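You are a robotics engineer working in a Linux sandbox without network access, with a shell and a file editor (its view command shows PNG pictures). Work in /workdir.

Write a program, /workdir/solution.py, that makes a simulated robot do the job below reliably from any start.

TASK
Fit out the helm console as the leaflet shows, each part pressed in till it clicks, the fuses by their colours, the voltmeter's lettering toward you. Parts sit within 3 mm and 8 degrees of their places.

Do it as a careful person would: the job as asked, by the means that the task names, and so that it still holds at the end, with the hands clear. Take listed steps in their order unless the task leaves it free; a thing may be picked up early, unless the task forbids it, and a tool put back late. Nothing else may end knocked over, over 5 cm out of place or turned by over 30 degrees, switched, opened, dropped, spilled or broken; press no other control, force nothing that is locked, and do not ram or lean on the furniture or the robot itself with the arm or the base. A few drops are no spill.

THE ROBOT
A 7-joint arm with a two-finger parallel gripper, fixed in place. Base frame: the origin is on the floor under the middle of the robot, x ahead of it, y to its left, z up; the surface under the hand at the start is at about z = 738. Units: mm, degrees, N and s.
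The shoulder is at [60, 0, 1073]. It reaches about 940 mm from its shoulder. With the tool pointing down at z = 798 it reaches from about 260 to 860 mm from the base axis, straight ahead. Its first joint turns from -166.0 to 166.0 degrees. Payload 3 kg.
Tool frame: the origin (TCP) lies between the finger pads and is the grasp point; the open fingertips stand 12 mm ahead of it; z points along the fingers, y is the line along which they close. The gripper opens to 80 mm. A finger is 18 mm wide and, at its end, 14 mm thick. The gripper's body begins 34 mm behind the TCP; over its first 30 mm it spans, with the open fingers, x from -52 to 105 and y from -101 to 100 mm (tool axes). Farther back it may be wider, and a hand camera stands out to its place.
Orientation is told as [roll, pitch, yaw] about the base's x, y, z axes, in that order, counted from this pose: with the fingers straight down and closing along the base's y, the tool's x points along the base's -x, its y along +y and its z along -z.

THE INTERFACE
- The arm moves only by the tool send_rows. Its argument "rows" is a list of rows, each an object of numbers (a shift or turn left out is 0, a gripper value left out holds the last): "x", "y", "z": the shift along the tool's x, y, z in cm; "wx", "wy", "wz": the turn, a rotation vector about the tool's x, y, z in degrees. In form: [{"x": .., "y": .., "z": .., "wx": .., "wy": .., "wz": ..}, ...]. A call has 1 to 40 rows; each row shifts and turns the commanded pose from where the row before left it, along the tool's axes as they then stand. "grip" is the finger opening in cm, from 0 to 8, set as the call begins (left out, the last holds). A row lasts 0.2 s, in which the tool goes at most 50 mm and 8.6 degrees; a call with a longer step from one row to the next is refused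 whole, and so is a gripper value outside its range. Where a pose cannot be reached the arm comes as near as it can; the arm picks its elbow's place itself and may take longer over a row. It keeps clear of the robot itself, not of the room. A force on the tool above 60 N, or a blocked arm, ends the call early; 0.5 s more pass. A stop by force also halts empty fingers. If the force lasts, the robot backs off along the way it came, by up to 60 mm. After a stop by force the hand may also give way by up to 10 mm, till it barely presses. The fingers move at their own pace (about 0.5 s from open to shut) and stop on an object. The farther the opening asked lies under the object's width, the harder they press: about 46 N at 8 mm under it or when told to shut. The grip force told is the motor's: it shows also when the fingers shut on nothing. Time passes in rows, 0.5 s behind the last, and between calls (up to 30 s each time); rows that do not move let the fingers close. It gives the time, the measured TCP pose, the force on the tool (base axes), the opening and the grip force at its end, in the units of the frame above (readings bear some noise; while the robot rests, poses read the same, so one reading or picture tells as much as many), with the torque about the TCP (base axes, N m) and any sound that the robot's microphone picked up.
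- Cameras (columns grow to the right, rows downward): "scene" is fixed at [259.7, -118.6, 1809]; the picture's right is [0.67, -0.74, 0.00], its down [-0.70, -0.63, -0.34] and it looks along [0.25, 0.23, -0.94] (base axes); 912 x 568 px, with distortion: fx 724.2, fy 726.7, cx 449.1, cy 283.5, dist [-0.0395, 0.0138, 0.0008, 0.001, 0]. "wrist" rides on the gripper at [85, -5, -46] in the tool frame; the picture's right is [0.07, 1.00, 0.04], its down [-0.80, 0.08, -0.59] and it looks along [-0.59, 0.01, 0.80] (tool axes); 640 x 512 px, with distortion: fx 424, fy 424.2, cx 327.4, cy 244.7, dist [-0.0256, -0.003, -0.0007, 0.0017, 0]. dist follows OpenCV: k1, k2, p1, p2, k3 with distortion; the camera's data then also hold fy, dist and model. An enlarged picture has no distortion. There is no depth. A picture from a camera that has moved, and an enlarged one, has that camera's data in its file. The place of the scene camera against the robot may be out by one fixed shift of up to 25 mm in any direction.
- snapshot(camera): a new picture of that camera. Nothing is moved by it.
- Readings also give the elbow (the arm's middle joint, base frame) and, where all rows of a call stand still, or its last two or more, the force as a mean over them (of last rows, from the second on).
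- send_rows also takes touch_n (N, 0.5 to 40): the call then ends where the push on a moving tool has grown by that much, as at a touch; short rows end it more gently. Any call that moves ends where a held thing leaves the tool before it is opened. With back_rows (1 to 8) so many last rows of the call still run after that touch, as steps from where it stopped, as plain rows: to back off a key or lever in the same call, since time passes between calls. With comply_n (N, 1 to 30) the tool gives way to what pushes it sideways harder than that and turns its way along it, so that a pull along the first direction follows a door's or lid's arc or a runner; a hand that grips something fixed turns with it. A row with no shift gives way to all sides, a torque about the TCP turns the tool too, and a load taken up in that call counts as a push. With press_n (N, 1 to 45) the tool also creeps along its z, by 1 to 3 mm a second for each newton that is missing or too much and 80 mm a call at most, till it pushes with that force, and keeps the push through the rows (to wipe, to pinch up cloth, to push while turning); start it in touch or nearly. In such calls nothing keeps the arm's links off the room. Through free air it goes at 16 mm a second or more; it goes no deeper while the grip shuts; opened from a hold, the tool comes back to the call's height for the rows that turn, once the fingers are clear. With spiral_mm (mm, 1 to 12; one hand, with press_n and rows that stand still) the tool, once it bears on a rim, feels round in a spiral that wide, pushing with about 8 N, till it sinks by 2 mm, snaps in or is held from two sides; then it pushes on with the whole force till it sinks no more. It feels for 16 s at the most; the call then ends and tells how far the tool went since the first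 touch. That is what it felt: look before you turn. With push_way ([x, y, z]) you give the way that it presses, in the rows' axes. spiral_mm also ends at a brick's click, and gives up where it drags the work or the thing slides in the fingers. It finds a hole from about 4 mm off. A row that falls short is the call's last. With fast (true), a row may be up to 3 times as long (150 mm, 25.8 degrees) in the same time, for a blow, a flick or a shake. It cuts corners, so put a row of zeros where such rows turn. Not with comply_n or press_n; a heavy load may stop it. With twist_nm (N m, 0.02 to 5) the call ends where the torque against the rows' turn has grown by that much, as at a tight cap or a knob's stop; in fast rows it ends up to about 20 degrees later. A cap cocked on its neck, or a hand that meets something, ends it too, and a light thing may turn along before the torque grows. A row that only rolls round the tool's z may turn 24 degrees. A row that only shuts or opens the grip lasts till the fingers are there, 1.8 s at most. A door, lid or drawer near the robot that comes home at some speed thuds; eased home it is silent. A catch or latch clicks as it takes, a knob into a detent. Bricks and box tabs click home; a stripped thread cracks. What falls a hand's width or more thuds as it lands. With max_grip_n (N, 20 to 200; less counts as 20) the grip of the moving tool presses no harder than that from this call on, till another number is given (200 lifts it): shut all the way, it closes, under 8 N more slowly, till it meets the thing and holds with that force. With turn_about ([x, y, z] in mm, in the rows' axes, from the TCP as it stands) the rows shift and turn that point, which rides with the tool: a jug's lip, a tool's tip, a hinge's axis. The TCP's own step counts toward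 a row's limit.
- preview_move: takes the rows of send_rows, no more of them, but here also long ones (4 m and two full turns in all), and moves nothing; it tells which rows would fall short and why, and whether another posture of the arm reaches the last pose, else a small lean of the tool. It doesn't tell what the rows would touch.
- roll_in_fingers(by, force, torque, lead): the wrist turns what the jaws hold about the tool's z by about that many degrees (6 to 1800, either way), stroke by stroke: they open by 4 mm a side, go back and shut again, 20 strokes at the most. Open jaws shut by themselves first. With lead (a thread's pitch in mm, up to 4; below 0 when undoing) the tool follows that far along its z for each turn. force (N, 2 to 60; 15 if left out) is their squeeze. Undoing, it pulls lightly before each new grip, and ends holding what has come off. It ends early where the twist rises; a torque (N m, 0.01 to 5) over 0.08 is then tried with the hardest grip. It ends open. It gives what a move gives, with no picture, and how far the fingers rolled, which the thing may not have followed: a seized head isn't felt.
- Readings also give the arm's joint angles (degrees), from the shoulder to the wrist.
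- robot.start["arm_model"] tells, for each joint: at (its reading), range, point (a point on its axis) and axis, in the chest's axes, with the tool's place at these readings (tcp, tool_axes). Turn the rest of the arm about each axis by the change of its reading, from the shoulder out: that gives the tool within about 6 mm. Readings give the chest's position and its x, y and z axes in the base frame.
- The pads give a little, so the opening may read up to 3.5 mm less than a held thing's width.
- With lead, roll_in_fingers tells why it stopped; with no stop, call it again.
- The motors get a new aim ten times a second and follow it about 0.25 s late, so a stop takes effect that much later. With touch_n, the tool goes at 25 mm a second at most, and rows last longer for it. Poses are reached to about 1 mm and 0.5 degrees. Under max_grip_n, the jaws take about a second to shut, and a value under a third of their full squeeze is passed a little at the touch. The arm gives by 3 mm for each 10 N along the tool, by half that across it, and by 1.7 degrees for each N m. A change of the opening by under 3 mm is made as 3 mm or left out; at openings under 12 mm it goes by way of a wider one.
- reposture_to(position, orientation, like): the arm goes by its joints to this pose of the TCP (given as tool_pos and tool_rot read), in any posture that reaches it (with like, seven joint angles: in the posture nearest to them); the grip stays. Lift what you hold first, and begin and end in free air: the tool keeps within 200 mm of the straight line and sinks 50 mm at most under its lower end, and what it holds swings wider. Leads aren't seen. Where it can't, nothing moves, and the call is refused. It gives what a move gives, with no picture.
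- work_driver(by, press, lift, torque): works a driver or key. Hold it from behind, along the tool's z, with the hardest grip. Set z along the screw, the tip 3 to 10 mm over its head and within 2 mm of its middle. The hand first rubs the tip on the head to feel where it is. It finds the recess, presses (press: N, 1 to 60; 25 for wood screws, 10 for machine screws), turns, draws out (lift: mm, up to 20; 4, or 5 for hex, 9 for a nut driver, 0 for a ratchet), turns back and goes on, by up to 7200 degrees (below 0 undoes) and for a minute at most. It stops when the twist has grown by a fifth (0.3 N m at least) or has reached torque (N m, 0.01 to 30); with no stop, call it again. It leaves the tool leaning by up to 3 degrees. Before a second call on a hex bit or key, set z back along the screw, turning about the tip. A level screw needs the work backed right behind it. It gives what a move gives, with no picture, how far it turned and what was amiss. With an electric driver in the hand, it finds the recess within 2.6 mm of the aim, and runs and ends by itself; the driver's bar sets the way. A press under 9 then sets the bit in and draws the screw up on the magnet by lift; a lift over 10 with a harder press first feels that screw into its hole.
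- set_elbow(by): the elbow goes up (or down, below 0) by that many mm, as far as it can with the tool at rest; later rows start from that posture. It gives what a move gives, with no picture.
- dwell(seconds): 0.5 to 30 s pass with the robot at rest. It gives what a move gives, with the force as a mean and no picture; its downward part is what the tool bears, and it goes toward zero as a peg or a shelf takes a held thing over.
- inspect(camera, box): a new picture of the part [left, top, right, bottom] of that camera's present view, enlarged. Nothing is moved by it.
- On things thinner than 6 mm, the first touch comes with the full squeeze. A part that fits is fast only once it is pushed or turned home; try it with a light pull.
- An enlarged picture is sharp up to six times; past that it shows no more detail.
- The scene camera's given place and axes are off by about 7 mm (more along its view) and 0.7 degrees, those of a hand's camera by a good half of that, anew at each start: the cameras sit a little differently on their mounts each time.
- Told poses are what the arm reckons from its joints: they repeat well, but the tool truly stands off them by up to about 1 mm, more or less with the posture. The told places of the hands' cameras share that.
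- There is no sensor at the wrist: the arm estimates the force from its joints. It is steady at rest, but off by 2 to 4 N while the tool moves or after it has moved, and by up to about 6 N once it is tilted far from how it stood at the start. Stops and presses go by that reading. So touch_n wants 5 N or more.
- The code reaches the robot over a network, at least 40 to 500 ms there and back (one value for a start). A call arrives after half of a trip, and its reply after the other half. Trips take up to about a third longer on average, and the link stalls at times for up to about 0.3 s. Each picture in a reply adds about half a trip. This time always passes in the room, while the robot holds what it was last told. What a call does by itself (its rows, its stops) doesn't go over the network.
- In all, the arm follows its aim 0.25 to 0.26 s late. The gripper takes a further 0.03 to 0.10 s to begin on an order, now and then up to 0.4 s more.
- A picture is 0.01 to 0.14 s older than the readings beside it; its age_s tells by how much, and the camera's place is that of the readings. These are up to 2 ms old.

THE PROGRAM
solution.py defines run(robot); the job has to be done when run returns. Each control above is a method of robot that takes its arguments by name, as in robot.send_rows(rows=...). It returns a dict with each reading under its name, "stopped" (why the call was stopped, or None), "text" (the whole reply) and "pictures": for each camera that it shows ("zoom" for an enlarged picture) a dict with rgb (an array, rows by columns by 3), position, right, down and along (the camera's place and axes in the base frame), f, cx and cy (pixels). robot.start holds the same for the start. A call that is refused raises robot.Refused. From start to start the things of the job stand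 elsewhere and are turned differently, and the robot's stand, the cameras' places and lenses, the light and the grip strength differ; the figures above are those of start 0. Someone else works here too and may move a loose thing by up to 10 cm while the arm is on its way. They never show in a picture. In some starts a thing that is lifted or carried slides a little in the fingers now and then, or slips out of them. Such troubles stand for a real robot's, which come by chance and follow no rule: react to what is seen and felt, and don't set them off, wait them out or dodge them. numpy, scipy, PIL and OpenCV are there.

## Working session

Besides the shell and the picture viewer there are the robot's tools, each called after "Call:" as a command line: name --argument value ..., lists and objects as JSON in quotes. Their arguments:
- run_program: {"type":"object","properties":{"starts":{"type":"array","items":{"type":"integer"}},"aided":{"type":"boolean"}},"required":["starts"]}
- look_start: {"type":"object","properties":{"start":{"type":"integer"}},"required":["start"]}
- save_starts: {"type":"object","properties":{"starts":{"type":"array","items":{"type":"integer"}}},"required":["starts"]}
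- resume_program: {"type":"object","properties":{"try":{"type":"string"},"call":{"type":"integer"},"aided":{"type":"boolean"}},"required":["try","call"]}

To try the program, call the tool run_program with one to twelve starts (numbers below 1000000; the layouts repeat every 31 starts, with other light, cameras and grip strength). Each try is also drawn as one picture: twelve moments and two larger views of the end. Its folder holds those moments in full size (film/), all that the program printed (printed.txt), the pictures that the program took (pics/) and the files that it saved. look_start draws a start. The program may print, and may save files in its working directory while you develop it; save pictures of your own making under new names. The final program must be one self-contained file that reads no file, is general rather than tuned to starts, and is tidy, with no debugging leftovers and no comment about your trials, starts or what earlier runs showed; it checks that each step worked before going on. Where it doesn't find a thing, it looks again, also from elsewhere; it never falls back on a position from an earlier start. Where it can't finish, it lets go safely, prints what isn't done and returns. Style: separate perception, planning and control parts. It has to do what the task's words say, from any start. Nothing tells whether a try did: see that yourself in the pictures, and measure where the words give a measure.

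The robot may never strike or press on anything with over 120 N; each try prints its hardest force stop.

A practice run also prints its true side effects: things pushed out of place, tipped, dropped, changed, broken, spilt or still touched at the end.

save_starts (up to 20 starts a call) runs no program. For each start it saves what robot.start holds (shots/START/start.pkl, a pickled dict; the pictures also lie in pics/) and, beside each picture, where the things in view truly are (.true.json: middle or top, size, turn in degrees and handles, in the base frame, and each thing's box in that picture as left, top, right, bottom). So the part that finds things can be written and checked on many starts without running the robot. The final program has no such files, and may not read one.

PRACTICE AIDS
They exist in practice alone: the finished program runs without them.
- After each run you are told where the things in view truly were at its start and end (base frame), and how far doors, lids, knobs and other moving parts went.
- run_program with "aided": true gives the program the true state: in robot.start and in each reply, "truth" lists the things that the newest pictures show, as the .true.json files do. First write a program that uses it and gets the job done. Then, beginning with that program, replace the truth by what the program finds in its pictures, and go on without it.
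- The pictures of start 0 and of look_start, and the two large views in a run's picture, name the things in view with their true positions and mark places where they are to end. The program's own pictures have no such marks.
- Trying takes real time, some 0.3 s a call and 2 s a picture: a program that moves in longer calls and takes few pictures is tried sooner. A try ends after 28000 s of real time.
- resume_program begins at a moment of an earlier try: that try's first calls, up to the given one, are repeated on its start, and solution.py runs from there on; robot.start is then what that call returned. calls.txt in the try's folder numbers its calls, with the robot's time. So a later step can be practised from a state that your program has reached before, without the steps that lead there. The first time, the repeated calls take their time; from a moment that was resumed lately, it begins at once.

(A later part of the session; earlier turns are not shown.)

Call:
run_program --starts '[136,137,138,139,140,141,142,143,144,145,146,147]'

```text
start 136: the program ran to its end; ended at 72 s after 64 calls; force stops 0; side effects: none; picture: runs/021_start136/film.png
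truly, at the start (base frame, mm): lamp rocker middle [216.0, 339.0, 750.0], turned 80.0 degrees; lamp rocker middle [85.0, 540.0, 750.0], turned -87.0 degrees; lamp rocker middle [378.0, 628.0, 750.0], turned -145.0 degrees; horn rocker middle [189.0, 486.0, 750.0], turned -25.0 degrees; voltmeter middle [140.0, 628.0, 753.0], turned -45.0 degrees; power outlet barrel middle [265.0, 579.0, 758.0], turned -80.0 degrees; main switch grip middle [451.0, 106.0, 754.0], turned -158.0 degrees; cube relay middle [167.0, 763.0, 752.0], turned -178.0 degrees; cube relay middle [-61.0, 599.0, 752.0], turned 66.0 degrees; terminal boot middle [293.0, 741.0, 748.0], turned -128.0 degrees; terminal boot middle [570.0, 369.0, 748.0], turned -148.0 degrees; blade fuse middle [709.0, 105.0, 740.0], turned 96.0 degrees; blade fuse middle [323.0, 190.0, 740.0], turned 48.0 degrees; blade fuse middle [546.0, 72.0, 740.0], turned -154.0 degrees; blade fuse middle [364.0, 157.0, 740.0], turned -85.0 degrees; blade fuse middle [630.0, 282.0, 740.0], turned 36.0 degrees
truly, at the end (base frame, mm): lamp rocker middle [216.0, 339.0, 750.0], turned 80.0 degrees; lamp rocker middle [85.0, 540.0, 750.0], turned -87.0 degrees; lamp rocker middle [378.0, 628.0, 750.0], turned -145.0 degrees; horn rocker middle [189.0, 486.0, 750.0], turned -25.0 degrees; voltmeter middle [140.0, 628.0, 753.0], turned -45.0 degrees; power outlet barrel middle [265.0, 579.0, 758.0], turned -80.0 degrees; main switch grip middle [451.0, 106.0, 754.0], turned -158.0 degrees; cube relay middle [167.0, 763.0, 752.0], turned -178.0 degrees; cube relay middle [-61.0, 599.0, 752.0], turned 66.0 degrees; terminal boot middle [293.0, 741.0, 748.0], turned -128.0 degrees; terminal boot middle [570.0, 369.0, 748.0], turned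 -148.0 degrees; blade fuse middle [709.0, 105.0, 740.0], turned 96.0 degrees; blade fuse middle [323.0, 190.0, 740.0], turned 48.0 degrees; blade fuse middle [546.0, 72.0, 740.0], turned -154.0 degrees; blade fuse middle [364.0, 157.0, 740.0], turned -85.0 degrees; blade fuse middle [630.0, 282.0, 740.0], turned 36.0 degrees
missing {} extra {'white fuse card': 1}

start 137: the program ran to its end; ended at 74 s after 60 calls; force stops 0; side effects: none; picture: runs/021_start137/film.png
truly, at the start (base frame, mm): lamp rocker middle [377.0, 510.0, 752.0], turned -13.0 degrees; lamp rocker middle [329.0, 269.0, 752.0], turned 180.0 degrees; lamp rocker middle [592.0, 466.0, 752.0], turned 83.0 degrees; horn rocker middle [319.0, 698.0, 752.0], turned 95.0 degrees; voltmeter middle [470.0, 138.0, 754.0], turned 133.0 degrees; power outlet barrel middle [221.0, 360.0, 759.0], turned 174.0 degrees; main switch grip middle [100.0, 605.0, 756.0], turned 44.0 degrees; cube relay middle [311.0, 419.0, 754.0], turned 122.0 degrees; cube relay middle [515.0, 652.0, 754.0], turned -156.0 degrees; terminal boot middle [388.0, 188.0, 750.0], turned 79.0 degrees; terminal boot middle [287.0, 592.0, 750.0], turned 92.0 degrees; blade fuse middle [658.0, 158.0, 755.0], turned 131.0 degrees; blade fuse middle [714.0, 91.0, 755.0], turned 131.0 degrees; blade fuse middle [645.0, -74.0, 742.0], turned -28.0 degrees; blade fuse middle [438.0, 192.0, 742.0], turned -131.0 degrees; blade fuse middle [508.0, 54.0, 742.0], turned 90.0 degrees
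truly, at the end (base frame, mm): lamp rocker middle [377.0, 510.0, 752.0], turned -13.0 degrees; lamp rocker middle [329.0, 269.0, 752.0], turned 180.0 degrees; lamp rocker middle [592.0, 466.0, 752.0], turned 83.0 degrees; horn rocker middle [319.0, 698.0, 752.0], turned 95.0 degrees; voltmeter middle [470.0, 138.0, 754.0], turned 133.0 degrees; power outlet barrel middle [221.0, 360.0, 759.0], turned 174.0 degrees; main switch grip middle [100.0, 605.0, 756.0], turned 44.0 degrees; cube relay middle [311.0, 419.0, 754.0], turned 122.0 degrees; cube relay middle [515.0, 652.0, 754.0], turned -156.0 degrees; terminal boot middle [388.0, 188.0, 750.0], turned 79.0 degrees; terminal boot middle [287.0, 592.0, 750.0], turned 92.0 degrees; blade fuse middle [658.0, 158.0, 755.0], turned 131.0 degrees; blade fuse middle [714.0, 91.0, 755.0], turned 131.0 degrees; blade fuse middle [645.0, -74.0, 742.0], turned -28.0 degrees; blade fuse middle [438.0, 192.0, 742.0], turned -131.0 degrees; blade fuse middle [508.0, 54.0, 742.0], turned 90.0 degrees
missing {'blue fuse': 1} extra {'white fuse card': 1}

start 138: the program ran to its end; ended at 63 s after 61 calls; force stops 0; side effects: none; picture: runs/021_start138/film.png
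truly, at the start (base frame, mm): lamp rocker middle [51.0, 483.0, 747.0], turned 135.0 degrees; lamp rocker middle [462.0, 155.0, 747.0], turned -60.0 degrees; lamp rocker middle [377.0, 202.0, 747.0], turned 1.0 degrees; horn rocker middle [249.0, 756.0, 747.0], turned -88.0 degrees; voltmeter middle [370.0, 768.0, 749.0], turned -73.0 degrees; power outlet barrel middle [182.0, 478.0, 755.0], turned 51.0 degrees; main switch grip middle [609.0, 347.0, 751.0], turned 53.0 degrees; cube relay middle [274.0, 600.0, 749.0], turned 97.0 degrees; cube relay middle [201.0, 550.0, 749.0], turned -175.0 degrees; terminal boot middle [378.0, 586.0, 745.0], turned -151.0 degrees; terminal boot middle [122.0, 679.0, 745.0], turned -137.0 degrees; blade fuse middle [650.0, 73.0, 737.0], turned 30.0 degrees; blade fuse middle [640.0, 277.0, 737.0], turned -119.0 degrees; blade fuse middle [680.0, 259.0, 737.0], turned -120.0 degrees; blade fuse middle [554.0, 144.0, 737.0], turned -139.0 degrees; blade fuse middle [531.0, 47.0, 750.0], turned 125.0 degrees
truly, at the end (base frame, mm): lamp rocker middle [51.0, 483.0, 747.0], turned 135.0 degrees; lamp rocker middle [462.0, 155.0, 747.0], turned -60.0 degrees; lamp rocker middle [377.0, 202.0, 747.0], turned 1.0 degrees; horn rocker middle [249.0, 756.0, 747.0], turned -88.0 degrees; voltmeter middle [370.0, 768.0, 749.0], turned -73.0 degrees; power outlet barrel middle [182.0, 478.0, 755.0], turned 51.0 degrees; main switch grip middle [609.0, 347.0, 751.0], turned 53.0 degrees; cube relay middle [274.0, 600.0, 749.0], turned 97.0 degrees; cube relay middle [201.0, 550.0, 749.0], turned -175.0 degrees; terminal boot middle [378.0, 586.0, 745.0], turned -151.0 degrees; terminal boot middle [122.0, 679.0, 745.0], turned -137.0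 degrees; blade fuse middle [650.0, 73.0, 737.0], turned 30.0 degrees; blade fuse middle [640.0, 277.0, 737.0], turned -119.0 degrees; blade fuse middle [680.0, 259.0, 737.0], turned -120.0 degrees; blade fuse middle [554.0, 144.0, 737.0], turned -139.0 degrees; blade fuse middle [531.0, 47.0, 750.0], turned 125.0 degrees
missing {} extra {'white fuse card': 1}

start 139: the program crashed; ended at 28 s after 20 calls; force stops 0; side effects: none; picture: runs/021_start139/film.png
truly, at the start (base frame, mm): lamp rocker middle [66.0, 390.0, 758.0], turned 99.0 degrees; lamp rocker middle [354.0, 372.0, 758.0], turned 57.0 degrees; horn rocker middle [8.0, 824.0, 758.0], turned 133.0 degrees; power outlet barrel middle [-116.0, 467.0, 766.0], turned 175.0 degrees; main switch grip middle [223.0, 361.0, 762.0], turned -78.0 degrees; cube relay middle [39.0, 513.0, 760.0], turned 163.0 degrees; cube relay middle [-59.0, 658.0, 760.0], turned -20.0 degrees; terminal boot middle [293.0, 382.0, 756.0], turned 52.0 degrees; terminal boot middle [37.0, 629.0, 756.0], turned -32.0 degrees; blade fuse middle [635.0, 580.0, 749.0], turned 176.0 degrees; blade fuse middle [440.0, 585.0, 749.0], turned 66.0 degrees; blade fuse middle [595.0, 587.0, 749.0], turned -136.0 degrees; blade fuse middle [504.0, 586.0, 749.0], turned 173.0 degrees; blade fuse middle [545.0, 609.0, 749.0], turned 129.0 degrees; fuse cover middle [587.0, 414.0, 760.0], turned 55.0 degrees; drain bung middle [-264.0, 482.0, 756.0], turned 119.0 degrees
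truly, at the end (base frame, mm): lamp rocker middle [66.0, 390.0, 758.0], turned 99.0 degrees; lamp rocker middle [354.0, 372.0, 758.0], turned 57.0 degrees; lamp rocker middle [-156.0, 757.0, 758.0], turned -42.0 degrees; horn rocker middle [8.0, 824.0, 758.0], turned 133.0 degrees; voltmeter middle [-136.0, 594.0, 760.0], turned -43.0 degrees; power outlet barrel middle [-116.0, 467.0, 766.0], turned 175.0 degrees; main switch grip middle [223.0, 361.0, 762.0], turned -78.0 degrees; cube relay middle [39.0, 513.0, 760.0], turned 163.0 degrees; cube relay middle [-59.0, 658.0, 760.0], turned -20.0 degrees; terminal boot middle [293.0, 382.0, 756.0], turned 52.0 degrees; terminal boot middle [37.0, 629.0, 756.0], turned -32.0 degrees; blade fuse middle [635.0, 580.0, 749.0], turned 176.0 degrees; blade fuse middle [440.0, 585.0, 749.0], turned 66.0 degrees; blade fuse middle [595.0, 587.0, 749.0], turned -136.0 degrees; blade fuse middle [504.0, 586.0, 749.0], turned 173.0 degrees; blade fuse middle [545.0, 609.0, 749.0], turned 129.0 degrees
Traceback (most recent call last):
  File "solution.py", line 1885, in run
    job.prepare()
    ~~~~~~~~~~~^^
  File "solution.py", line 1772, in prepare
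    self.scout.survey()
    ~~~~~~~~~~~~~~~~~^^
  File "solution.py", line 1621, in survey
    self.scan(apply(self.bench.table, (x, y, 0)), height, aside)
    ~~~~~~~~~^^^^^^^^^^^^^^^^^^^^^^^^^^^^^^^^^^^^^^^^^^^^^^^^^^^
  File "solution.py", line 1609, in scan
    view = self.look(target + (*aside, height), target)
  File "solution.py", line 1563, in look
    return self.arm.look() if any(map(self.travel, itertools.islice(postures, 4))) else None
                              ~~~^^^^^^^^^^^^^^^^^^^^^^^^^^^^^^^^^^^^^^^^^^^^^^^^^
  File "solution.py", line 1556, in travel
    self.arm.swing(stop)
    ~~~~~~~~~~~~~~^^^^^^
  File "solution.py", line 1512, in swing
    reply = self._read(self.robot.reposture_to(
                       ~~~~~~~~~~~~~~~~~~~~~~~^
  File "solution.py", line 1820, in call
    r = getattr(self._r, name)(**k)
Refused: it found no way there; nothing moved

start 140: the program ran to its end; ended at 68 s after 61 calls; force stops 0; side effects: none; picture: runs/021_start140/film.png
truly, at the start (base frame, mm): lamp rocker middle [120.0, 523.0, 747.0], turned 12.0 degrees; lamp rocker middle [644.0, 556.0, 747.0], turned 55.0 degrees; lamp rocker middle [-62.0, 665.0, 747.0], turned 11.0 degrees; horn rocker middle [37.0, 601.0, 747.0], turned -67.0 degrees; voltmeter middle [134.0, 727.0, 750.0], turned -96.0 degrees; power outlet barrel middle [203.0, 391.0, 755.0], turned -65.0 degrees; main switch grip middle [158.0, 833.0, 751.0], turned -68.0 degrees; cube relay middle [527.0, 501.0, 749.0], turned 14.0 degrees; cube relay middle [44.0, 694.0, 749.0], turned 17.0 degrees; terminal boot middle [71.0, 422.0, 745.0], turned 34.0 degrees; terminal boot middle [126.0, 611.0, 745.0], turned -46.0 degrees; blade fuse middle [677.0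, 282.0, 738.0], turned 12.0 degrees; blade fuse middle [543.0, 190.0, 738.0], turned -9.0 degrees; blade fuse middle [496.0, 377.0, 738.0], turned -158.0 degrees; blade fuse middle [385.0, 295.0, 738.0], turned 165.0 degrees; fuse cover middle [384.0, 203.0, 749.0], turned -34.0 degrees
truly, at the end (base frame, mm): lamp rocker middle [120.0, 523.0, 747.0], turned 12.0 degrees; lamp rocker middle [644.0, 556.0, 747.0], turned 55.0 degrees; lamp rocker middle [-62.0, 665.0, 747.0], turned 11.0 degrees; horn rocker middle [37.0, 601.0, 747.0], turned -67.0 degrees; voltmeter middle [134.0, 727.0, 750.0], turned -96.0 degrees; power outlet barrel middle [203.0, 391.0, 755.0], turned -65.0 degrees; main switch grip middle [158.0, 833.0, 751.0], turned -68.0 degrees; cube relay middle [527.0, 501.0, 749.0], turned 14.0 degrees; cube relay middle [44.0, 694.0, 749.0], turned 17.0 degrees; terminal boot middle [71.0, 422.0, 745.0], turned 34.0 degrees; terminal boot middle [126.0, 611.0, 745.0], turned -46.0 degrees; blade fuse middle [677.0, 282.0, 738.0], turned 12.0 degrees; blade fuse middle [486.0, 439.0, 738.0], turned -143.0 degrees; blade fuse middle [543.0, 190.0, 738.0], turned -9.0 degrees; blade fuse middle [496.0, 377.0, 738.0], turned -158.0 degrees; blade fuse middle [385.0, 295.0, 738.0], turned 165.0 degrees
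missing {} extra {'white fuse card': 1}

start 141: the program ran to its end; ended at 58 s after 64 calls; force stops 0; side effects: none; picture: runs/021_start141/film.png
truly, at the start (base frame, mm): lamp rocker middle [398.0, 303.0, 750.0], turned -148.0 degrees; lamp rocker middle [421.0, 391.0, 750.0], turned 142.0 degrees; lamp rocker middle [623.0, 250.0, 750.0], turned -139.0 degrees; horn rocker middle [406.0, 115.0, 750.0], turned 176.0 degrees; voltmeter middle [698.0, 357.0, 752.0], turned 19.0 degrees; power outlet barrel middle [650.0, 440.0, 757.0], turned 127.0 degrees; main switch grip middle [703.0, 164.0, 754.0], turned 82.0 degrees; cube relay middle [806.0, 346.0, 752.0], turned -41.0 degrees; cube relay middle [743.0, 12.0, 752.0], turned 131.0 degrees; terminal boot middle [381.0, 36.0, 748.0], turned 98.0 degrees; terminal boot middle [496.0, 440.0, 748.0], turned -73.0 degrees; blade fuse middle [610.0, -250.0, 740.0], turned -88.0 degrees; blade fuse middle [669.0, -186.0, 740.0], turned 33.0 degrees; blade fuse middle [437.0, -301.0, 740.0], turned 77.0 degrees; blade fuse middle [453.0, -156.0, 740.0], turned -34.0 degrees; blade fuse middle [714.0, -148.0, 740.0], turned -116.0 degrees
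truly, at the end (base frame, mm): lamp rocker middle [398.0, 303.0, 750.0], turned -148.0 degrees; lamp rocker middle [421.0, 391.0, 750.0], turned 142.0 degrees; lamp rocker middle [623.0, 250.0, 750.0], turned -139.0 degrees; horn rocker middle [406.0, 115.0, 750.0], turned 176.0 degrees; voltmeter middle [698.0, 357.0, 752.0], turned 19.0 degrees; power outlet barrel middle [650.0, 440.0, 757.0], turned 127.0 degrees; main switch grip middle [703.0, 164.0, 754.0], turned 82.0 degrees; cube relay middle [806.0, 346.0, 752.0], turned -41.0 degrees; cube relay middle [743.0, 12.0, 752.0], turned 131.0 degrees; terminal boot middle [381.0, 36.0, 748.0], turned 98.0 degrees; terminal boot middle [496.0, 440.0, 748.0], turned -73.0 degrees; blade fuse middle [610.0, -250.0, 740.0], turned -88.0 degrees; blade fuse middle [669.0, -186.0, 740.0], turned 33.0 degrees; blade fuse middle [437.0, -301.0, 740.0], turned 77.0 degrees; blade fuse middle [453.0, -156.0, 740.0], turned -34.0 degrees; blade fuse middle [714.0, -148.0, 740.0], turned -116.0 degrees
missing {'clear cover': 1} extra {'white fuse card': 1}

start 142: the program ran to its end; ended at 68 s after 60 calls; force stops 0; side effects: none; picture: runs/021_start142/film.png
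truly, at the start (base frame, mm): lamp rocker middle [231.0, 441.0, 760.0], turned -128.0 degrees; lamp rocker middle [346.0, 386.0, 760.0], turned 113.0 degrees; lamp rocker middle [509.0, 735.0, 760.0], turned 37.0 degrees; voltmeter middle [443.0, 252.0, 763.0], turned 57.0 degrees; power outlet barrel middle [319.0, 776.0, 768.0], turned -120.0 degrees; main switch grip middle [575.0, 574.0, 764.0], turned 82.0 degrees; cube relay middle [323.0, 610.0, 762.0], turned 103.0 degrees; cube relay middle [462.0, 524.0, 762.0], turned -125.0 degrees; terminal boot middle [434.0, 552.0, 759.0], turned -15.0 degrees; terminal boot middle [867.0, 245.0, 759.0], turned -140.0 degrees; blade fuse middle [709.0, 160.0, 751.0], turned -67.0 degrees; blade fuse middle [637.0, 206.0, 751.0], turned -66.0 degrees; blade fuse middle [557.0, 91.0, 751.0], turned 97.0 degrees; blade fuse middle [572.0, 167.0, 751.0], turned -46.0 degrees; blade fuse middle [615.0, 100.0, 751.0], turned 9.0 degrees; fuse cover middle [789.0, 372.0, 762.0], turned -29.0 degrees
truly, at the end (base frame, mm): lamp rocker middle [231.0, 441.0, 760.0], turned -128.0 degrees; lamp rocker middle [346.0, 386.0, 760.0], turned 113.0 degrees; lamp rocker middle [509.0, 735.0, 760.0], turned 37.0 degrees; horn rocker middle [226.0, 564.0, 760.0], turned -11.0 degrees; voltmeter middle [443.0, 252.0, 763.0], turned 57.0 degrees; power outlet barrel middle [319.0, 776.0, 768.0], turned -120.0 degrees; main switch grip middle [575.0, 574.0, 764.0], turned 82.0 degrees; cube relay middle [323.0, 610.0, 762.0], turned 103.0 degrees; cube relay middle [462.0, 524.0, 762.0], turned -125.0 degrees; terminal boot middle [434.0, 552.0, 759.0], turned -15.0 degrees; terminal boot middle [867.0, 245.0, 759.0], turned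 -140.0 degrees; blade fuse middle [709.0, 160.0, 751.0], turned -67.0 degrees; blade fuse middle [637.0, 206.0, 751.0], turned -66.0 degrees; blade fuse middle [557.0, 91.0, 751.0], turned 97.0 degrees; blade fuse middle [572.0, 167.0, 751.0], turned -46.0 degrees; blade fuse middle [615.0, 100.0, 751.0], turned 9.0 degrees
missing {} extra {'white fuse card': 1}

start 143: the program ran to its end; ended at 77 s after 60 calls; force stops 0; side effects: none; picture: runs/021_start143/film.png
truly, at the start (base frame, mm): lamp rocker middle [376.0, 786.0, 749.0], turned 170.0 degrees; lamp rocker middle [189.0, 423.0, 749.0], turned 125.0 degrees; lamp rocker middle [577.0, 355.0, 749.0], turned -82.0 degrees; horn rocker middle [288.0, 728.0, 749.0], turned 19.0 degrees; voltmeter middle [216.0, 313.0, 752.0], turned -59.0 degrees; power outlet barrel middle [-47.0, 690.0, 758.0], turned -89.0 degrees; main switch grip middle [135.0, 551.0, 754.0], turned -105.0 degrees; cube relay middle [127.0, 454.0, 751.0], turned -38.0 degrees; cube relay middle [244.0, 606.0, 751.0], turned -61.0 degrees; terminal boot middle [146.0, 636.0, 747.0], turned -113.0 degrees; terminal boot middle [60.0, 727.0, 747.0], turned 89.0 degrees; blade fuse middle [570.0, 123.0, 739.0], turned -63.0 degrees; blade fuse middle [340.0, 160.0, 739.0], turned 115.0 degrees; blade fuse middle [676.0, 206.0, 739.0], turned -47.0 degrees; blade fuse middle [375.0, 215.0, 739.0], turned 0.0 degrees; blade fuse middle [618.0, 221.0, 739.0], turned -128.0 degrees
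truly, at the end (base frame, mm): lamp rocker middle [376.0, 786.0, 749.0], turned 170.0 degrees; lamp rocker middle [189.0, 423.0, 749.0], turned 125.0 degrees; lamp rocker middle [577.0, 355.0, 749.0], turned -82.0 degrees; horn rocker middle [288.0, 728.0, 749.0], turned 19.0 degrees; voltmeter middle [216.0, 313.0, 752.0], turned -59.0 degrees; power outlet barrel middle [-47.0, 690.0, 758.0], turned -89.0 degrees; main switch grip middle [135.0, 551.0, 754.0], turned -105.0 degrees; cube relay middle [127.0, 454.0, 751.0], turned -38.0 degrees; cube relay middle [244.0, 606.0, 751.0], turned -61.0 degrees; terminal boot middle [146.0, 636.0, 747.0], turned -113.0 degrees; terminal boot middle [60.0, 727.0, 747.0], turned 89.0 degrees; blade fuse middle [570.0, 123.0, 739.0], turned -63.0 degrees; blade fuse middle [340.0, 160.0, 739.0], turned 115.0 degrees; blade fuse middle [676.0, 206.0, 739.0], turned -47.0 degrees; blade fuse middle [375.0, 215.0, 739.0], turned 0.0 degrees; blade fuse middle [618.0, 221.0, 739.0], turned -128.0 degrees
missing {} extra {'white fuse card': 1}

start 144: the program ran to its end; ended at 57 s after 59 calls; force stops 0; side effects: none; picture: runs/021_start144/film.png
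truly, at the start (base frame, mm): lamp rocker middle [393.0, 233.0, 756.0], turned -7.0 degrees; lamp rocker middle [159.0, 645.0, 756.0], turned 61.0 degrees; lamp rocker middle [221.0, 568.0, 756.0], turned -9.0 degrees; horn rocker middle [119.0, 413.0, 756.0], turned 143.0 degrees; voltmeter middle [292.0, 472.0, 759.0], turned 0.0 degrees; power outlet barrel middle [313.0, 600.0, 764.0], turned 79.0 degrees; main switch grip middle [204.0, 759.0, 760.0], turned 89.0 degrees; cube relay middle [186.0, 696.0, 758.0], turned -25.0 degrees; terminal boot middle [331.0, 745.0, 754.0], turned 18.0 degrees; terminal boot middle [500.0, 132.0, 754.0], turned -1.0 degrees; blade fuse middle [770.0, 344.0, 747.0], turned -97.0 degrees; blade fuse middle [667.0, 227.0, 747.0], turned -75.0 degrees; blade fuse middle [762.0, 199.0, 747.0], turned 76.0 degrees; blade fuse middle [649.0, 337.0, 747.0], turned 47.0 degrees; blade fuse middle [674.0, 295.0, 747.0], turned -161.0 degrees; fuse cover middle [718.0, 55.0, 758.0], turned 42.0 degrees
truly, at the end (base frame, mm): lamp rocker middle [393.0, 233.0, 756.0], turned -7.0 degrees; lamp rocker middle [159.0, 645.0, 756.0], turned 61.0 degrees; lamp rocker middle [221.0, 568.0, 756.0], turned -9.0 degrees; horn rocker middle [119.0, 413.0, 756.0], turned 143.0 degrees; voltmeter middle [292.0, 472.0, 759.0], turned 0.0 degrees; power outlet barrel middle [313.0, 600.0, 764.0], turned 79.0 degrees; main switch grip middle [204.0, 759.0, 760.0], turned 89.0 degrees; cube relay middle [186.0, 696.0, 758.0], turned -25.0 degrees; terminal boot middle [331.0, 745.0, 754.0], turned 18.0 degrees; terminal boot middle [500.0, 132.0, 754.0], turned -1.0 degrees; blade fuse middle [770.0, 344.0, 747.0], turned -97.0 degrees;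 blade fuse middle [667.0, 227.0, 747.0], turned -75.0 degrees; blade fuse middle [762.0, 199.0, 747.0], turned 76.0 degrees; blade fuse middle [649.0, 337.0, 747.0], turned 47.0 degrees; blade fuse middle [674.0, 295.0, 747.0], turned -161.0 degrees; fuse cover middle [718.0, 55.0, 758.0], turned 42.0 degrees
missing {'red rocker': 1} extra {'black rocker': 1, 'white fuse card': 1}

start 145: the program ran to its end; ended at 77 s after 60 calls; force stops 0; side effects: none; picture: runs/021_start145/film.png
truly, at the start (base frame, mm): lamp rocker middle [112.0, 630.0, 745.0], turned 58.0 degrees; lamp rocker middle [170.0, 710.0, 745.0], turned 41.0 degrees; lamp rocker middle [482.0, 626.0, 745.0], turned -21.0 degrees; horn rocker middle [431.0, 734.0, 745.0], turned -42.0 degrees; voltmeter middle [210.0, 636.0, 748.0], turned 15.0 degrees; power outlet barrel middle [247.0, 491.0, 753.0], turned 73.0 degrees; main switch grip middle [530.0, 177.0, 749.0], turned -93.0 degrees; cube relay middle [207.0, 557.0, 747.0], turned -46.0 degrees; cube relay middle [314.0, 612.0, 747.0], turned 126.0 degrees; terminal boot middle [498.0, 61.0, 743.0], turned -157.0 degrees; terminal boot middle [217.0, 780.0, 743.0], turned -160.0 degrees; blade fuse middle [646.0, 53.0, 736.0], turned 83.0 degrees; blade fuse middle [708.0, 347.0, 736.0], turned -44.0 degrees; blade fuse middle [767.0, 282.0, 736.0], turned -151.0 degrees; blade fuse middle [666.0, 280.0, 748.0], turned 131.0 degrees; blade fuse middle [475.0, 141.0, 736.0], turned 64.0 degrees
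truly, at the end (base frame, mm): lamp rocker middle [112.0, 630.0, 745.0], turned 58.0 degrees; lamp rocker middle [170.0, 710.0, 745.0], turned 41.0 degrees; lamp rocker middle [482.0, 626.0, 745.0], turned -21.0 degrees; horn rocker middle [431.0, 734.0, 745.0], turned -42.0 degrees; voltmeter middle [210.0, 636.0, 748.0], turned 15.0 degrees; power outlet barrel middle [247.0, 491.0, 753.0], turned 73.0 degrees; main switch grip middle [530.0, 177.0, 749.0], turned -93.0 degrees; cube relay middle [207.0, 557.0, 747.0], turned -46.0 degrees; cube relay middle [314.0, 612.0, 747.0], turned 126.0 degrees; terminal boot middle [498.0, 61.0, 743.0], turned -157.0 degrees; terminal boot middle [217.0, 780.0, 743.0], turned -160.0 degrees; blade fuse middle [646.0, 53.0, 736.0], turned 83.0 degrees; blade fuse middle [708.0, 347.0, 736.0], turned -44.0 degrees; blade fuse middle [767.0, 282.0, 736.0], turned -151.0 degrees; blade fuse middle [666.0, 280.0, 748.0], turned 131.0 degrees; blade fuse middle [475.0, 141.0, 736.0], turned 64.0 degrees
missing {} extra {'white fuse card': 1}

start 146: the program ran to its end; ended at 66 s after 63 calls; force stops 0; side effects: none; picture: runs/021_start146/film.png
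truly, at the start (base frame, mm): lamp rocker middle [451.0, -304.0, 754.0], turned 44.0 degrees; lamp rocker middle [823.0, 436.0, 754.0], turned 38.0 degrees; lamp rocker middle [681.0, -127.0, 754.0], turned 30.0 degrees; horn rocker middle [614.0, 447.0, 754.0], turned 37.0 degrees; voltmeter middle [531.0, 367.0, 756.0], turned -26.0 degrees; power outlet barrel middle [430.0, 470.0, 762.0], turned -35.0 degrees; main switch grip middle [765.0, 481.0, 758.0], turned -96.0 degrees; cube relay middle [698.0, 302.0, 756.0], turned 173.0 degrees; cube relay middle [444.0, 115.0, 756.0], turned 75.0 degrees; terminal boot middle [585.0, 277.0, 752.0], turned 20.0 degrees; terminal boot middle [409.0, 202.0, 752.0], turned -104.0 degrees; blade fuse middle [721.0, -83.0, 744.0], turned 151.0 degrees; blade fuse middle [431.0, -91.0, 744.0], turned 82.0 degrees; blade fuse middle [415.0, -225.0, 744.0], turned -34.0 degrees; blade fuse middle [421.0, -27.0, 744.0], turned 178.0 degrees; blade fuse middle [389.0, -79.0, 744.0], turned 51.0 degrees
truly, at the end (base frame, mm): lamp rocker middle [451.0, -304.0, 754.0], turned 44.0 degrees; lamp rocker middle [823.0, 436.0, 754.0], turned 38.0 degrees; lamp rocker middle [681.0, -127.0, 754.0], turned 30.0 degrees; horn rocker middle [614.0, 447.0, 754.0], turned 37.0 degrees; voltmeter middle [531.0, 367.0, 756.0], turned -26.0 degrees; power outlet barrel middle [430.0, 470.0, 762.0], turned -35.0 degrees; main switch grip middle [765.0, 481.0, 758.0], turned -96.0 degrees; cube relay middle [698.0, 302.0, 756.0], turned 173.0 degrees; cube relay middle [444.0, 115.0, 756.0], turned 75.0 degrees; terminal boot middle [585.0, 277.0, 752.0], turned 20.0 degrees; terminal boot middle [409.0, 202.0, 752.0], turned -104.0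 degrees; blade fuse middle [721.0, -83.0, 744.0], turned 151.0 degrees; blade fuse middle [431.0, -91.0, 744.0], turned 82.0 degrees; blade fuse middle [415.0, -225.0, 744.0], turned -34.0 degrees; blade fuse middle [421.0, -27.0, 744.0], turned 178.0 degrees; blade fuse middle [389.0, -79.0, 744.0], turned 51.0 degrees
missing {} extra {'white fuse card': 1}

start 147: the program ran to its end; ended at 56 s after 62 calls; force stops 0; side effects: none; picture: runs/021_start147/film.png
truly, at the start (base frame, mm): lamp rocker middle [330.0, 584.0, 757.0], turned 32.0 degrees; lamp rocker middle [306.0, 335.0, 757.0], turned -156.0 degrees; lamp rocker middle [131.0, 562.0, 757.0], turned -42.0 degrees; horn rocker middle [769.0, 297.0, 757.0], turned -179.0 degrees; voltmeter middle [390.0, 614.0, 760.0], turned -43.0 degrees; power outlet barrel middle [654.0, 419.0, 765.0], turned 162.0 degrees; main switch grip middle [401.0, 233.0, 761.0], turned 8.0 degrees; cube relay middle [539.0, 536.0, 759.0], turned -90.0 degrees; cube relay middle [349.0, 290.0, 759.0], turned 101.0 degrees; terminal boot middle [350.0, 403.0, 755.0], turned -93.0 degrees; terminal boot middle [401.0, 489.0, 755.0], turned -119.0 degrees; blade fuse middle [669.0, 3.0, 748.0], turned 55.0 degrees; blade fuse middle [695.0, 230.0, 748.0], turned -130.0 degrees; blade fuse middle [844.0, 6.0, 748.0], turned -6.0 degrees; blade fuse middle [673.0, 199.0, 748.0], turned 70.0 degrees; blade fuse middle [830.0, 195.0, 748.0], turned 15.0 degrees
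truly, at the end (base frame, mm): lamp rocker middle [330.0, 584.0, 757.0], turned 32.0 degrees; lamp rocker middle [306.0, 335.0, 757.0], turned -156.0 degrees; lamp rocker middle [131.0, 562.0, 757.0], turned -42.0 degrees; horn rocker middle [769.0, 297.0, 757.0], turned -179.0 degrees; voltmeter middle [390.0, 614.0, 760.0], turned -43.0 degrees; power outlet barrel middle [654.0, 419.0, 765.0], turned 162.0 degrees; main switch grip middle [401.0, 233.0, 761.0], turned 8.0 degrees; cube relay middle [539.0, 536.0, 759.0], turned -90.0 degrees; cube relay middle [349.0, 290.0, 759.0], turned 101.0 degrees; terminal boot middle [350.0, 403.0, 755.0], turned -93.0 degrees; terminal boot middle [401.0, 489.0, 755.0], turned -119.0 degrees; blade fuse middle [669.0, 3.0, 748.0], turned 55.0 degrees; blade fuse middle [695.0, 230.0, 748.0], turned -130.0 degrees; blade fuse middle [844.0, 6.0, 748.0], turned -6.0 degrees; blade fuse middle [673.0, 199.0, 748.0], turned 70.0 degrees; blade fuse middle [830.0, 195.0, 748.0], turned 15.0 degrees
missing {} extra {'white fuse card': 1}
```

Call:
run_program --starts '[148,149,150,151,152,153,154]'

```text
start 148: the program ran to its end; ended at 90 s after 63 calls; force stops 0; side effects: none; picture: runs/022_start148/film.png
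truly, at the start (base frame, mm): lamp rocker middle [462.0, -89.0, 756.0], turned 172.0 degrees; lamp rocker middle [771.0, -50.0, 756.0], turned -88.0 degrees; lamp rocker middle [561.0, 264.0, 756.0], turned -176.0 degrees; horn rocker middle [497.0, 210.0, 756.0], turned -135.0 degrees; voltmeter middle [672.0, 78.0, 758.0], turned -161.0 degrees; power outlet barrel middle [861.0, 156.0, 764.0], turned -90.0 degrees; main switch grip middle [742.0, 170.0, 760.0], turned 106.0 degrees; cube relay middle [505.0, -16.0, 758.0], turned -101.0 degrees; cube relay middle [615.0, 128.0, 758.0], turned -21.0 degrees; terminal boot middle [839.0, 222.0, 754.0], turned -117.0 degrees; terminal boot middle [649.0, -535.0, 754.0], turned -8.0 degrees; blade fuse middle [738.0, -380.0, 746.0], turned -141.0 degrees; blade fuse middle [538.0, -314.0, 746.0], turned 169.0 degrees; blade fuse middle [433.0, -381.0, 746.0], turned 141.0 degrees; blade fuse middle [674.0, -394.0, 746.0], turned 22.0 degrees; blade fuse middle [495.0, -340.0, 746.0], turned -24.0 degrees
truly, at the end (base frame, mm): lamp rocker middle [771.0, -50.0, 756.0], turned -88.0 degrees; lamp rocker middle [561.0, 264.0, 756.0], turned -176.0 degrees; horn rocker middle [497.0, 210.0, 756.0], turned -135.0 degrees; voltmeter middle [672.0, 78.0, 758.0], turned -161.0 degrees; power outlet barrel middle [861.0, 156.0, 764.0], turned -90.0 degrees; main switch grip middle [742.0, 170.0, 760.0], turned 106.0 degrees; cube relay middle [505.0, -16.0, 758.0], turned -101.0 degrees; cube relay middle [615.0, 128.0, 758.0], turned -21.0 degrees; terminal boot middle [839.0, 222.0, 754.0], turned -117.0 degrees; terminal boot middle [649.0, -535.0, 754.0], turned -8.0 degrees; blade fuse middle [738.0, -380.0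, 746.0], turned -141.0 degrees; blade fuse middle [538.0, -314.0, 746.0], turned 169.0 degrees; blade fuse middle [433.0, -381.0, 746.0], turned 141.0 degrees; blade fuse middle [674.0, -394.0, 746.0], turned 22.0 degrees; blade fuse middle [495.0, -340.0, 746.0], turned -24.0 degrees; fuse cover middle [764.0, -507.0, 758.0], turned -46.0 degrees
missing {} extra {'white fuse card': 1}

start 149: the program ran to its end; ended at 66 s after 62 calls; force stops 0; side effects: none; picture: runs/022_start149/film.png
truly, at the start (base frame, mm): lamp rocker middle [801.0, 203.0, 747.0], turned -103.0 degrees; lamp rocker middle [505.0, 344.0, 747.0], turned -93.0 degrees; lamp rocker middle [423.0, -147.0, 747.0], turned 29.0 degrees; horn rocker middle [560.0, 225.0, 747.0], turned 28.0 degrees; voltmeter middle [659.0, 233.0, 750.0], turned 83.0 degrees; power outlet barrel middle [764.0, 294.0, 755.0], turned -144.0 degrees; main switch grip middle [529.0, 117.0, 751.0], turned 164.0 degrees; cube relay middle [485.0, 38.0, 749.0], turned -174.0 degrees; cube relay middle [757.0, -110.0, 749.0], turned -31.0 degrees; terminal boot middle [692.0, 120.0, 745.0], turned 123.0 degrees; terminal boot middle [466.0, 123.0, 745.0], turned -78.0 degrees; blade fuse middle [407.0, -343.0, 737.0], turned -61.0 degrees; blade fuse middle [426.0, -236.0, 737.0], turned -23.0 degrees; blade fuse middle [484.0, -501.0, 737.0], turned 33.0 degrees; blade fuse middle [663.0, -357.0, 737.0], turned -121.0 degrees; blade fuse middle [446.0, -462.0, 737.0], turned -72.0 degrees
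truly, at the end (base frame, mm): lamp rocker middle [801.0, 203.0, 747.0], turned -103.0 degrees; lamp rocker middle [505.0, 344.0, 747.0], turned -93.0 degrees; lamp rocker middle [423.0, -147.0, 747.0], turned 29.0 degrees; horn rocker middle [560.0, 225.0, 747.0], turned 28.0 degrees; voltmeter middle [659.0, 233.0, 750.0], turned 83.0 degrees; power outlet barrel middle [764.0, 294.0, 755.0], turned -144.0 degrees; main switch grip middle [529.0, 117.0, 751.0], turned 164.0 degrees; cube relay middle [485.0, 38.0, 749.0], turned -174.0 degrees; cube relay middle [757.0, -110.0, 749.0], turned -31.0 degrees; terminal boot middle [692.0, 120.0, 745.0], turned 123.0 degrees; terminal boot middle [466.0, 123.0, 745.0], turned -78.0 degrees; blade fuse middle [407.0, -343.0, 737.0], turned -61.0 degrees; blade fuse middle [426.0, -236.0, 737.0], turned -23.0 degrees; blade fuse middle [484.0, -501.0, 737.0], turned 33.0 degrees; blade fuse middle [663.0, -357.0, 737.0], turned -121.0 degrees; blade fuse middle [446.0, -462.0, 737.0], turned -72.0 degrees
missing {} extra {'white fuse card': 1}

start 150: the program crashed; ended at 14 s after 13 calls; force stops 0; side effects: none; picture: runs/022_start150/film.png
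truly, at the start (base frame, mm): lamp rocker middle [453.0, 525.0, 755.0], turned -148.0 degrees; lamp rocker middle [491.0, 17.0, 755.0], turned 180.0 degrees; lamp rocker middle [711.0, 583.0, 755.0], turned -109.0 degrees; horn rocker middle [536.0, 327.0, 755.0], turned -39.0 degrees; voltmeter middle [378.0, 464.0, 757.0], turned -167.0 degrees; power outlet barrel middle [481.0, 125.0, 763.0], turned 117.0 degrees; main switch grip middle [477.0, 404.0, 759.0], turned 135.0 degrees; cube relay middle [741.0, 204.0, 757.0], turned -75.0 degrees; cube relay middle [602.0, 338.0, 757.0], turned -148.0 degrees; terminal boot middle [437.0, 313.0, 753.0], turned 74.0 degrees; terminal boot middle [610.0, 548.0, 753.0], turned 46.0 degrees; blade fuse middle [778.0, -36.0, 745.0], turned 76.0 degrees; blade fuse middle [763.0, 54.0, 745.0], turned -146.0 degrees; blade fuse middle [781.0, -167.0, 745.0], turned 150.0 degrees; blade fuse middle [520.0, -92.0, 745.0], turned -86.0 degrees; blade fuse middle [526.0, -186.0, 745.0], turned -166.0 degrees
truly, at the end (base frame, mm): lamp rocker middle [453.0, 525.0, 755.0], turned -148.0 degrees; lamp rocker middle [491.0, 17.0, 755.0], turned 180.0 degrees; lamp rocker middle [711.0, 583.0, 755.0], turned -109.0 degrees; horn rocker middle [536.0, 327.0, 755.0], turned -39.0 degrees; voltmeter middle [378.0, 464.0, 757.0], turned -167.0 degrees; power outlet barrel middle [481.0, 125.0, 763.0], turned 117.0 degrees; main switch grip middle [477.0, 404.0, 759.0], turned 135.0 degrees; cube relay middle [741.0, 204.0, 757.0], turned -75.0 degrees; cube relay middle [602.0, 338.0, 757.0], turned -148.0 degrees; terminal boot middle [437.0, 313.0, 753.0], turned 74.0 degrees; terminal boot middle [610.0, 548.0, 753.0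], turned 46.0 degrees; blade fuse middle [778.0, -36.0, 745.0], turned 76.0 degrees; blade fuse middle [763.0, 54.0, 745.0], turned -146.0 degrees; blade fuse middle [520.0, -92.0, 745.0], turned -86.0 degrees; blade fuse middle [526.0, -186.0, 745.0], turned -166.0 degrees; fuse cover middle [426.0, -135.0, 757.0], turned 91.0 degrees
Traceback (most recent call last):
  File "solution.py", line 1885, in run
    job.prepare()
    ~~~~~~~~~~~^^
  File "solution.py", line 1771, in prepare
    self.scout.measure_bench()
    ~~~~~~~~~~~~~~~~~~~~~~~~^^
  File "solution.py", line 1601, in measure_bench
    raise Setback('the console could not be measured')
sol.Setback: the console could not be measured

start 151: the program ran to its end; ended at 67 s after 62 calls; force stops 0; side effects: none; picture: runs/022_start151/film.png
truly, at the start (base frame, mm): lamp rocker middle [803.0, -349.0, 746.0], turned 69.0 degrees; lamp rocker middle [600.0, -224.0, 746.0], turned -92.0 degrees; lamp rocker middle [789.0, -151.0, 746.0], turned 134.0 degrees; horn rocker middle [288.0, -385.0, 746.0], turned -137.0 degrees; voltmeter middle [582.0, -283.0, 748.0], turned 42.0 degrees; power outlet barrel middle [382.0, -279.0, 753.0], turned -121.0 degrees; main switch grip middle [727.0, -372.0, 750.0], turned -153.0 degrees; cube relay middle [772.0, -216.0, 748.0], turned 2.0 degrees; cube relay middle [704.0, -423.0, 748.0], turned 72.0 degrees; terminal boot middle [762.0, -101.0, 744.0], turned 157.0 degrees; terminal boot middle [247.0, -767.0, 744.0], turned -113.0 degrees; blade fuse middle [218.0, -599.0, 737.0], turned -50.0 degrees; blade fuse middle [411.0, -675.0, 737.0], turned -62.0 degrees; blade fuse middle [130.0, -658.0, 737.0], turned -44.0 degrees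; blade fuse middle [348.0, -708.0, 737.0], turned -143.0 degrees; blade fuse middle [348.0, -643.0, 737.0], turned 32.0 degrees
truly, at the end (base frame, mm): lamp rocker middle [803.0, -349.0, 746.0], turned 69.0 degrees; lamp rocker middle [600.0, -224.0, 746.0], turned -92.0 degrees; lamp rocker middle [789.0, -151.0, 746.0], turned 134.0 degrees; horn rocker middle [288.0, -385.0, 746.0], turned -137.0 degrees; voltmeter middle [582.0, -283.0, 748.0], turned 42.0 degrees; power outlet barrel middle [382.0, -279.0, 753.0], turned -121.0 degrees; main switch grip middle [727.0, -372.0, 750.0], turned -153.0 degrees; cube relay middle [772.0, -216.0, 748.0], turned 2.0 degrees; cube relay middle [704.0, -423.0, 748.0], turned 72.0 degrees; terminal boot middle [762.0, -101.0, 744.0], turned 157.0 degrees; terminal boot middle [247.0, -767.0, 744.0], turned -113.0 degrees; blade fuse middle [218.0, -599.0, 737.0], turned -50.0 degrees; blade fuse middle [411.0, -675.0, 737.0], turned -62.0 degrees; blade fuse middle [130.0, -658.0, 737.0], turned -44.0 degrees; blade fuse middle [348.0, -708.0, 737.0], turned -143.0 degrees; blade fuse middle [348.0, -643.0, 737.0], turned 32.0 degrees
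missing {} extra {'white fuse card': 1}

start 152: the program ran to its end; ended at 63 s after 63 calls; force stops 0; side effects: none; picture: runs/022_start152/film.png
truly, at the start (base frame, mm): lamp rocker middle [72.0, 695.0, 755.0], turned -60.0 degrees; lamp rocker middle [482.0, 569.0, 755.0], turned 32.0 degrees; lamp rocker middle [311.0, 605.0, 755.0], turned -141.0 degrees; horn rocker middle [144.0, 618.0, 755.0], turned -137.0 degrees; voltmeter middle [442.0, 630.0, 758.0], turned 98.0 degrees; power outlet barrel middle [428.0, 182.0, 763.0], turned 170.0 degrees; main switch grip middle [224.0, 402.0, 759.0], turned 176.0 degrees; cube relay middle [220.0, 679.0, 757.0], turned 137.0 degrees; cube relay middle [73.0, 549.0, 757.0], turned 54.0 degrees; terminal boot middle [363.0, 762.0, 753.0], turned -45.0 degrees; terminal boot middle [556.0, 509.0, 753.0], turned 37.0 degrees; blade fuse middle [539.0, 223.0, 746.0], turned 41.0 degrees; blade fuse middle [626.0, 402.0, 746.0], turned 94.0 degrees; blade fuse middle [601.0, 283.0, 746.0], turned -88.0 degrees; blade fuse middle [538.0, 277.0, 746.0], turned -155.0 degrees; blade fuse middle [559.0, 121.0, 746.0], turned -87.0 degrees
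truly, at the end (base frame, mm): lamp rocker middle [72.0, 695.0, 755.0], turned -60.0 degrees; lamp rocker middle [482.0, 569.0, 755.0], turned 32.0 degrees; lamp rocker middle [311.0, 605.0, 755.0], turned -141.0 degrees; horn rocker middle [144.0, 618.0, 755.0], turned -137.0 degrees; voltmeter middle [442.0, 630.0, 758.0], turned 98.0 degrees; power outlet barrel middle [428.0, 182.0, 763.0], turned 170.0 degrees; main switch grip middle [224.0, 402.0, 759.0], turned 176.0 degrees; cube relay middle [220.0, 679.0, 757.0], turned 137.0 degrees; cube relay middle [73.0, 549.0, 757.0], turned 54.0 degrees; terminal boot middle [363.0, 762.0, 753.0], turned -45.0 degrees; terminal boot middle [556.0, 509.0, 753.0], turned 37.0 degrees; blade fuse middle [539.0, 223.0, 746.0], turned 41.0 degrees; blade fuse middle [626.0, 402.0, 746.0], turned 94.0 degrees; blade fuse middle [601.0, 283.0, 746.0], turned -88.0 degrees; blade fuse middle [538.0, 277.0, 746.0], turned -155.0 degrees; blade fuse middle [559.0, 121.0, 746.0], turned -87.0 degrees
missing {} extra {'white fuse card': 1}

start 153: the program ran to its end; ended at 63 s after 61 calls; force stops 0; side effects: none; picture: runs/022_start153/film.png
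truly, at the start (base frame, mm): lamp rocker middle [421.0, 268.0, 751.0], turned 172.0 degrees; lamp rocker middle [394.0, 570.0, 751.0], turned -20.0 degrees; lamp rocker middle [475.0, 743.0, 751.0], turned 103.0 degrees; horn rocker middle [846.0, 148.0, 751.0], turned -179.0 degrees; voltmeter middle [641.0, 202.0, 753.0], turned 4.0 degrees; power outlet barrel middle [226.0, 465.0, 759.0], turned 159.0 degrees; main switch grip middle [338.0, 426.0, 755.0], turned 171.0 degrees; cube relay middle [605.0, 575.0, 753.0], turned 106.0 degrees; cube relay middle [234.0, 702.0, 753.0], turned 22.0 degrees; terminal boot middle [463.0, 645.0, 749.0], turned 175.0 degrees; terminal boot middle [394.0, 804.0, 749.0], turned -49.0 degrees; blade fuse middle [728.0, 320.0, 741.0], turned 131.0 degrees; blade fuse middle [752.0, 370.0, 741.0], turned 11.0 degrees; blade fuse middle [872.0, 307.0, 741.0], turned -116.0 degrees; blade fuse middle [582.0, 177.0, 741.0], turned 96.0 degrees; blade fuse middle [722.0, 227.0, 754.0], turned 116.0 degrees
truly, at the end (base frame, mm): lamp rocker middle [421.0, 268.0, 751.0], turned 172.0 degrees; lamp rocker middle [394.0, 570.0, 751.0], turned -20.0 degrees; lamp rocker middle [475.0, 743.0, 751.0], turned 103.0 degrees; horn rocker middle [846.0, 148.0, 751.0], turned -179.0 degrees; voltmeter middle [641.0, 202.0, 753.0], turned 4.0 degrees; power outlet barrel middle [226.0, 465.0, 759.0], turned 159.0 degrees; main switch grip middle [338.0, 426.0, 755.0], turned 171.0 degrees; cube relay middle [605.0, 575.0, 753.0], turned 106.0 degrees; cube relay middle [234.0, 702.0, 753.0], turned 22.0 degrees; terminal boot middle [463.0, 645.0, 749.0], turned 175.0 degrees; terminal boot middle [394.0, 804.0, 749.0], turned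 -49.0 degrees; blade fuse middle [728.0, 320.0, 741.0], turned 131.0 degrees; blade fuse middle [752.0, 370.0, 741.0], turned 11.0 degrees; blade fuse middle [872.0, 307.0, 741.0], turned -116.0 degrees; blade fuse middle [582.0, 177.0, 741.0], turned 96.0 degrees; blade fuse middle [722.0, 227.0, 754.0], turned 116.0 degrees
missing {'green fuse': 1} extra {'white fuse card': 1}

start 154: the program ran to its end; ended at 72 s after 63 calls; force stops 0; side effects: none; picture: runs/022_start154/film.png
truly, at the start (base frame, mm): lamp rocker middle [537.0, -116.0, 752.0], turned -79.0 degrees; lamp rocker middle [842.0, -48.0, 752.0], turned -134.0 degrees; lamp rocker middle [544.0, 123.0, 752.0], turned -158.0 degrees; horn rocker middle [853.0, -126.0, 752.0], turned 36.0 degrees; voltmeter middle [828.0, 276.0, 755.0], turned 72.0 degrees; power outlet barrel middle [718.0, -382.0, 760.0], turned -163.0 degrees; main switch grip middle [537.0, 300.0, 756.0], turned 178.0 degrees; cube relay middle [818.0, 24.0, 754.0], turned -73.0 degrees; cube relay middle [787.0, 198.0, 754.0], turned 105.0 degrees; terminal boot middle [560.0, 347.0, 750.0], turned 117.0 degrees; terminal boot middle [653.0, 262.0, 750.0], turned -79.0 degrees; blade fuse middle [728.0, -253.0, 743.0], turned 46.0 degrees; blade fuse middle [688.0, -299.0, 743.0], turned 137.0 degrees; blade fuse middle [668.0, -375.0, 743.0], turned -149.0 degrees; blade fuse middle [810.0, -219.0, 743.0], turned 69.0 degrees; blade fuse middle [563.0, -236.0, 755.0], turned 84.0 degrees
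truly, at the end (base frame, mm): lamp rocker middle [537.0, -116.0, 752.0], turned -79.0 degrees; lamp rocker middle [842.0, -48.0, 752.0], turned -134.0 degrees; lamp rocker middle [544.0, 123.0, 752.0], turned -158.0 degrees; horn rocker middle [853.0, -126.0, 752.0], turned 36.0 degrees; voltmeter middle [828.0, 276.0, 755.0], turned 72.0 degrees; power outlet barrel middle [718.0, -382.0, 760.0], turned -163.0 degrees; main switch grip middle [537.0, 300.0, 756.0], turned 178.0 degrees; cube relay middle [818.0, 24.0, 754.0], turned -73.0 degrees; cube relay middle [787.0, 198.0, 754.0], turned 105.0 degrees; terminal boot middle [560.0, 347.0, 750.0], turned 117.0 degrees; terminal boot middle [653.0, 262.0, 750.0], turned -79.0 degrees; blade fuse middle [728.0, -253.0, 743.0], turned 46.0 degrees; blade fuse middle [688.0, -299.0, 743.0], turned 137.0 degrees; blade fuse middle [668.0, -375.0, 743.0], turned -149.0 degrees; blade fuse middle [810.0, -219.0, 743.0], turned 69.0 degrees; blade fuse middle [563.0, -236.0, 755.0], turned 84.0 degrees
missing {} extra {'white fuse card': 1}
```

```bash
du -sh /workdir/runs; df -h /workdir | tail -1
```

```text
1.2G	/workdir/runs
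/dev/vda        252G  2.7G   79G   4% /
```

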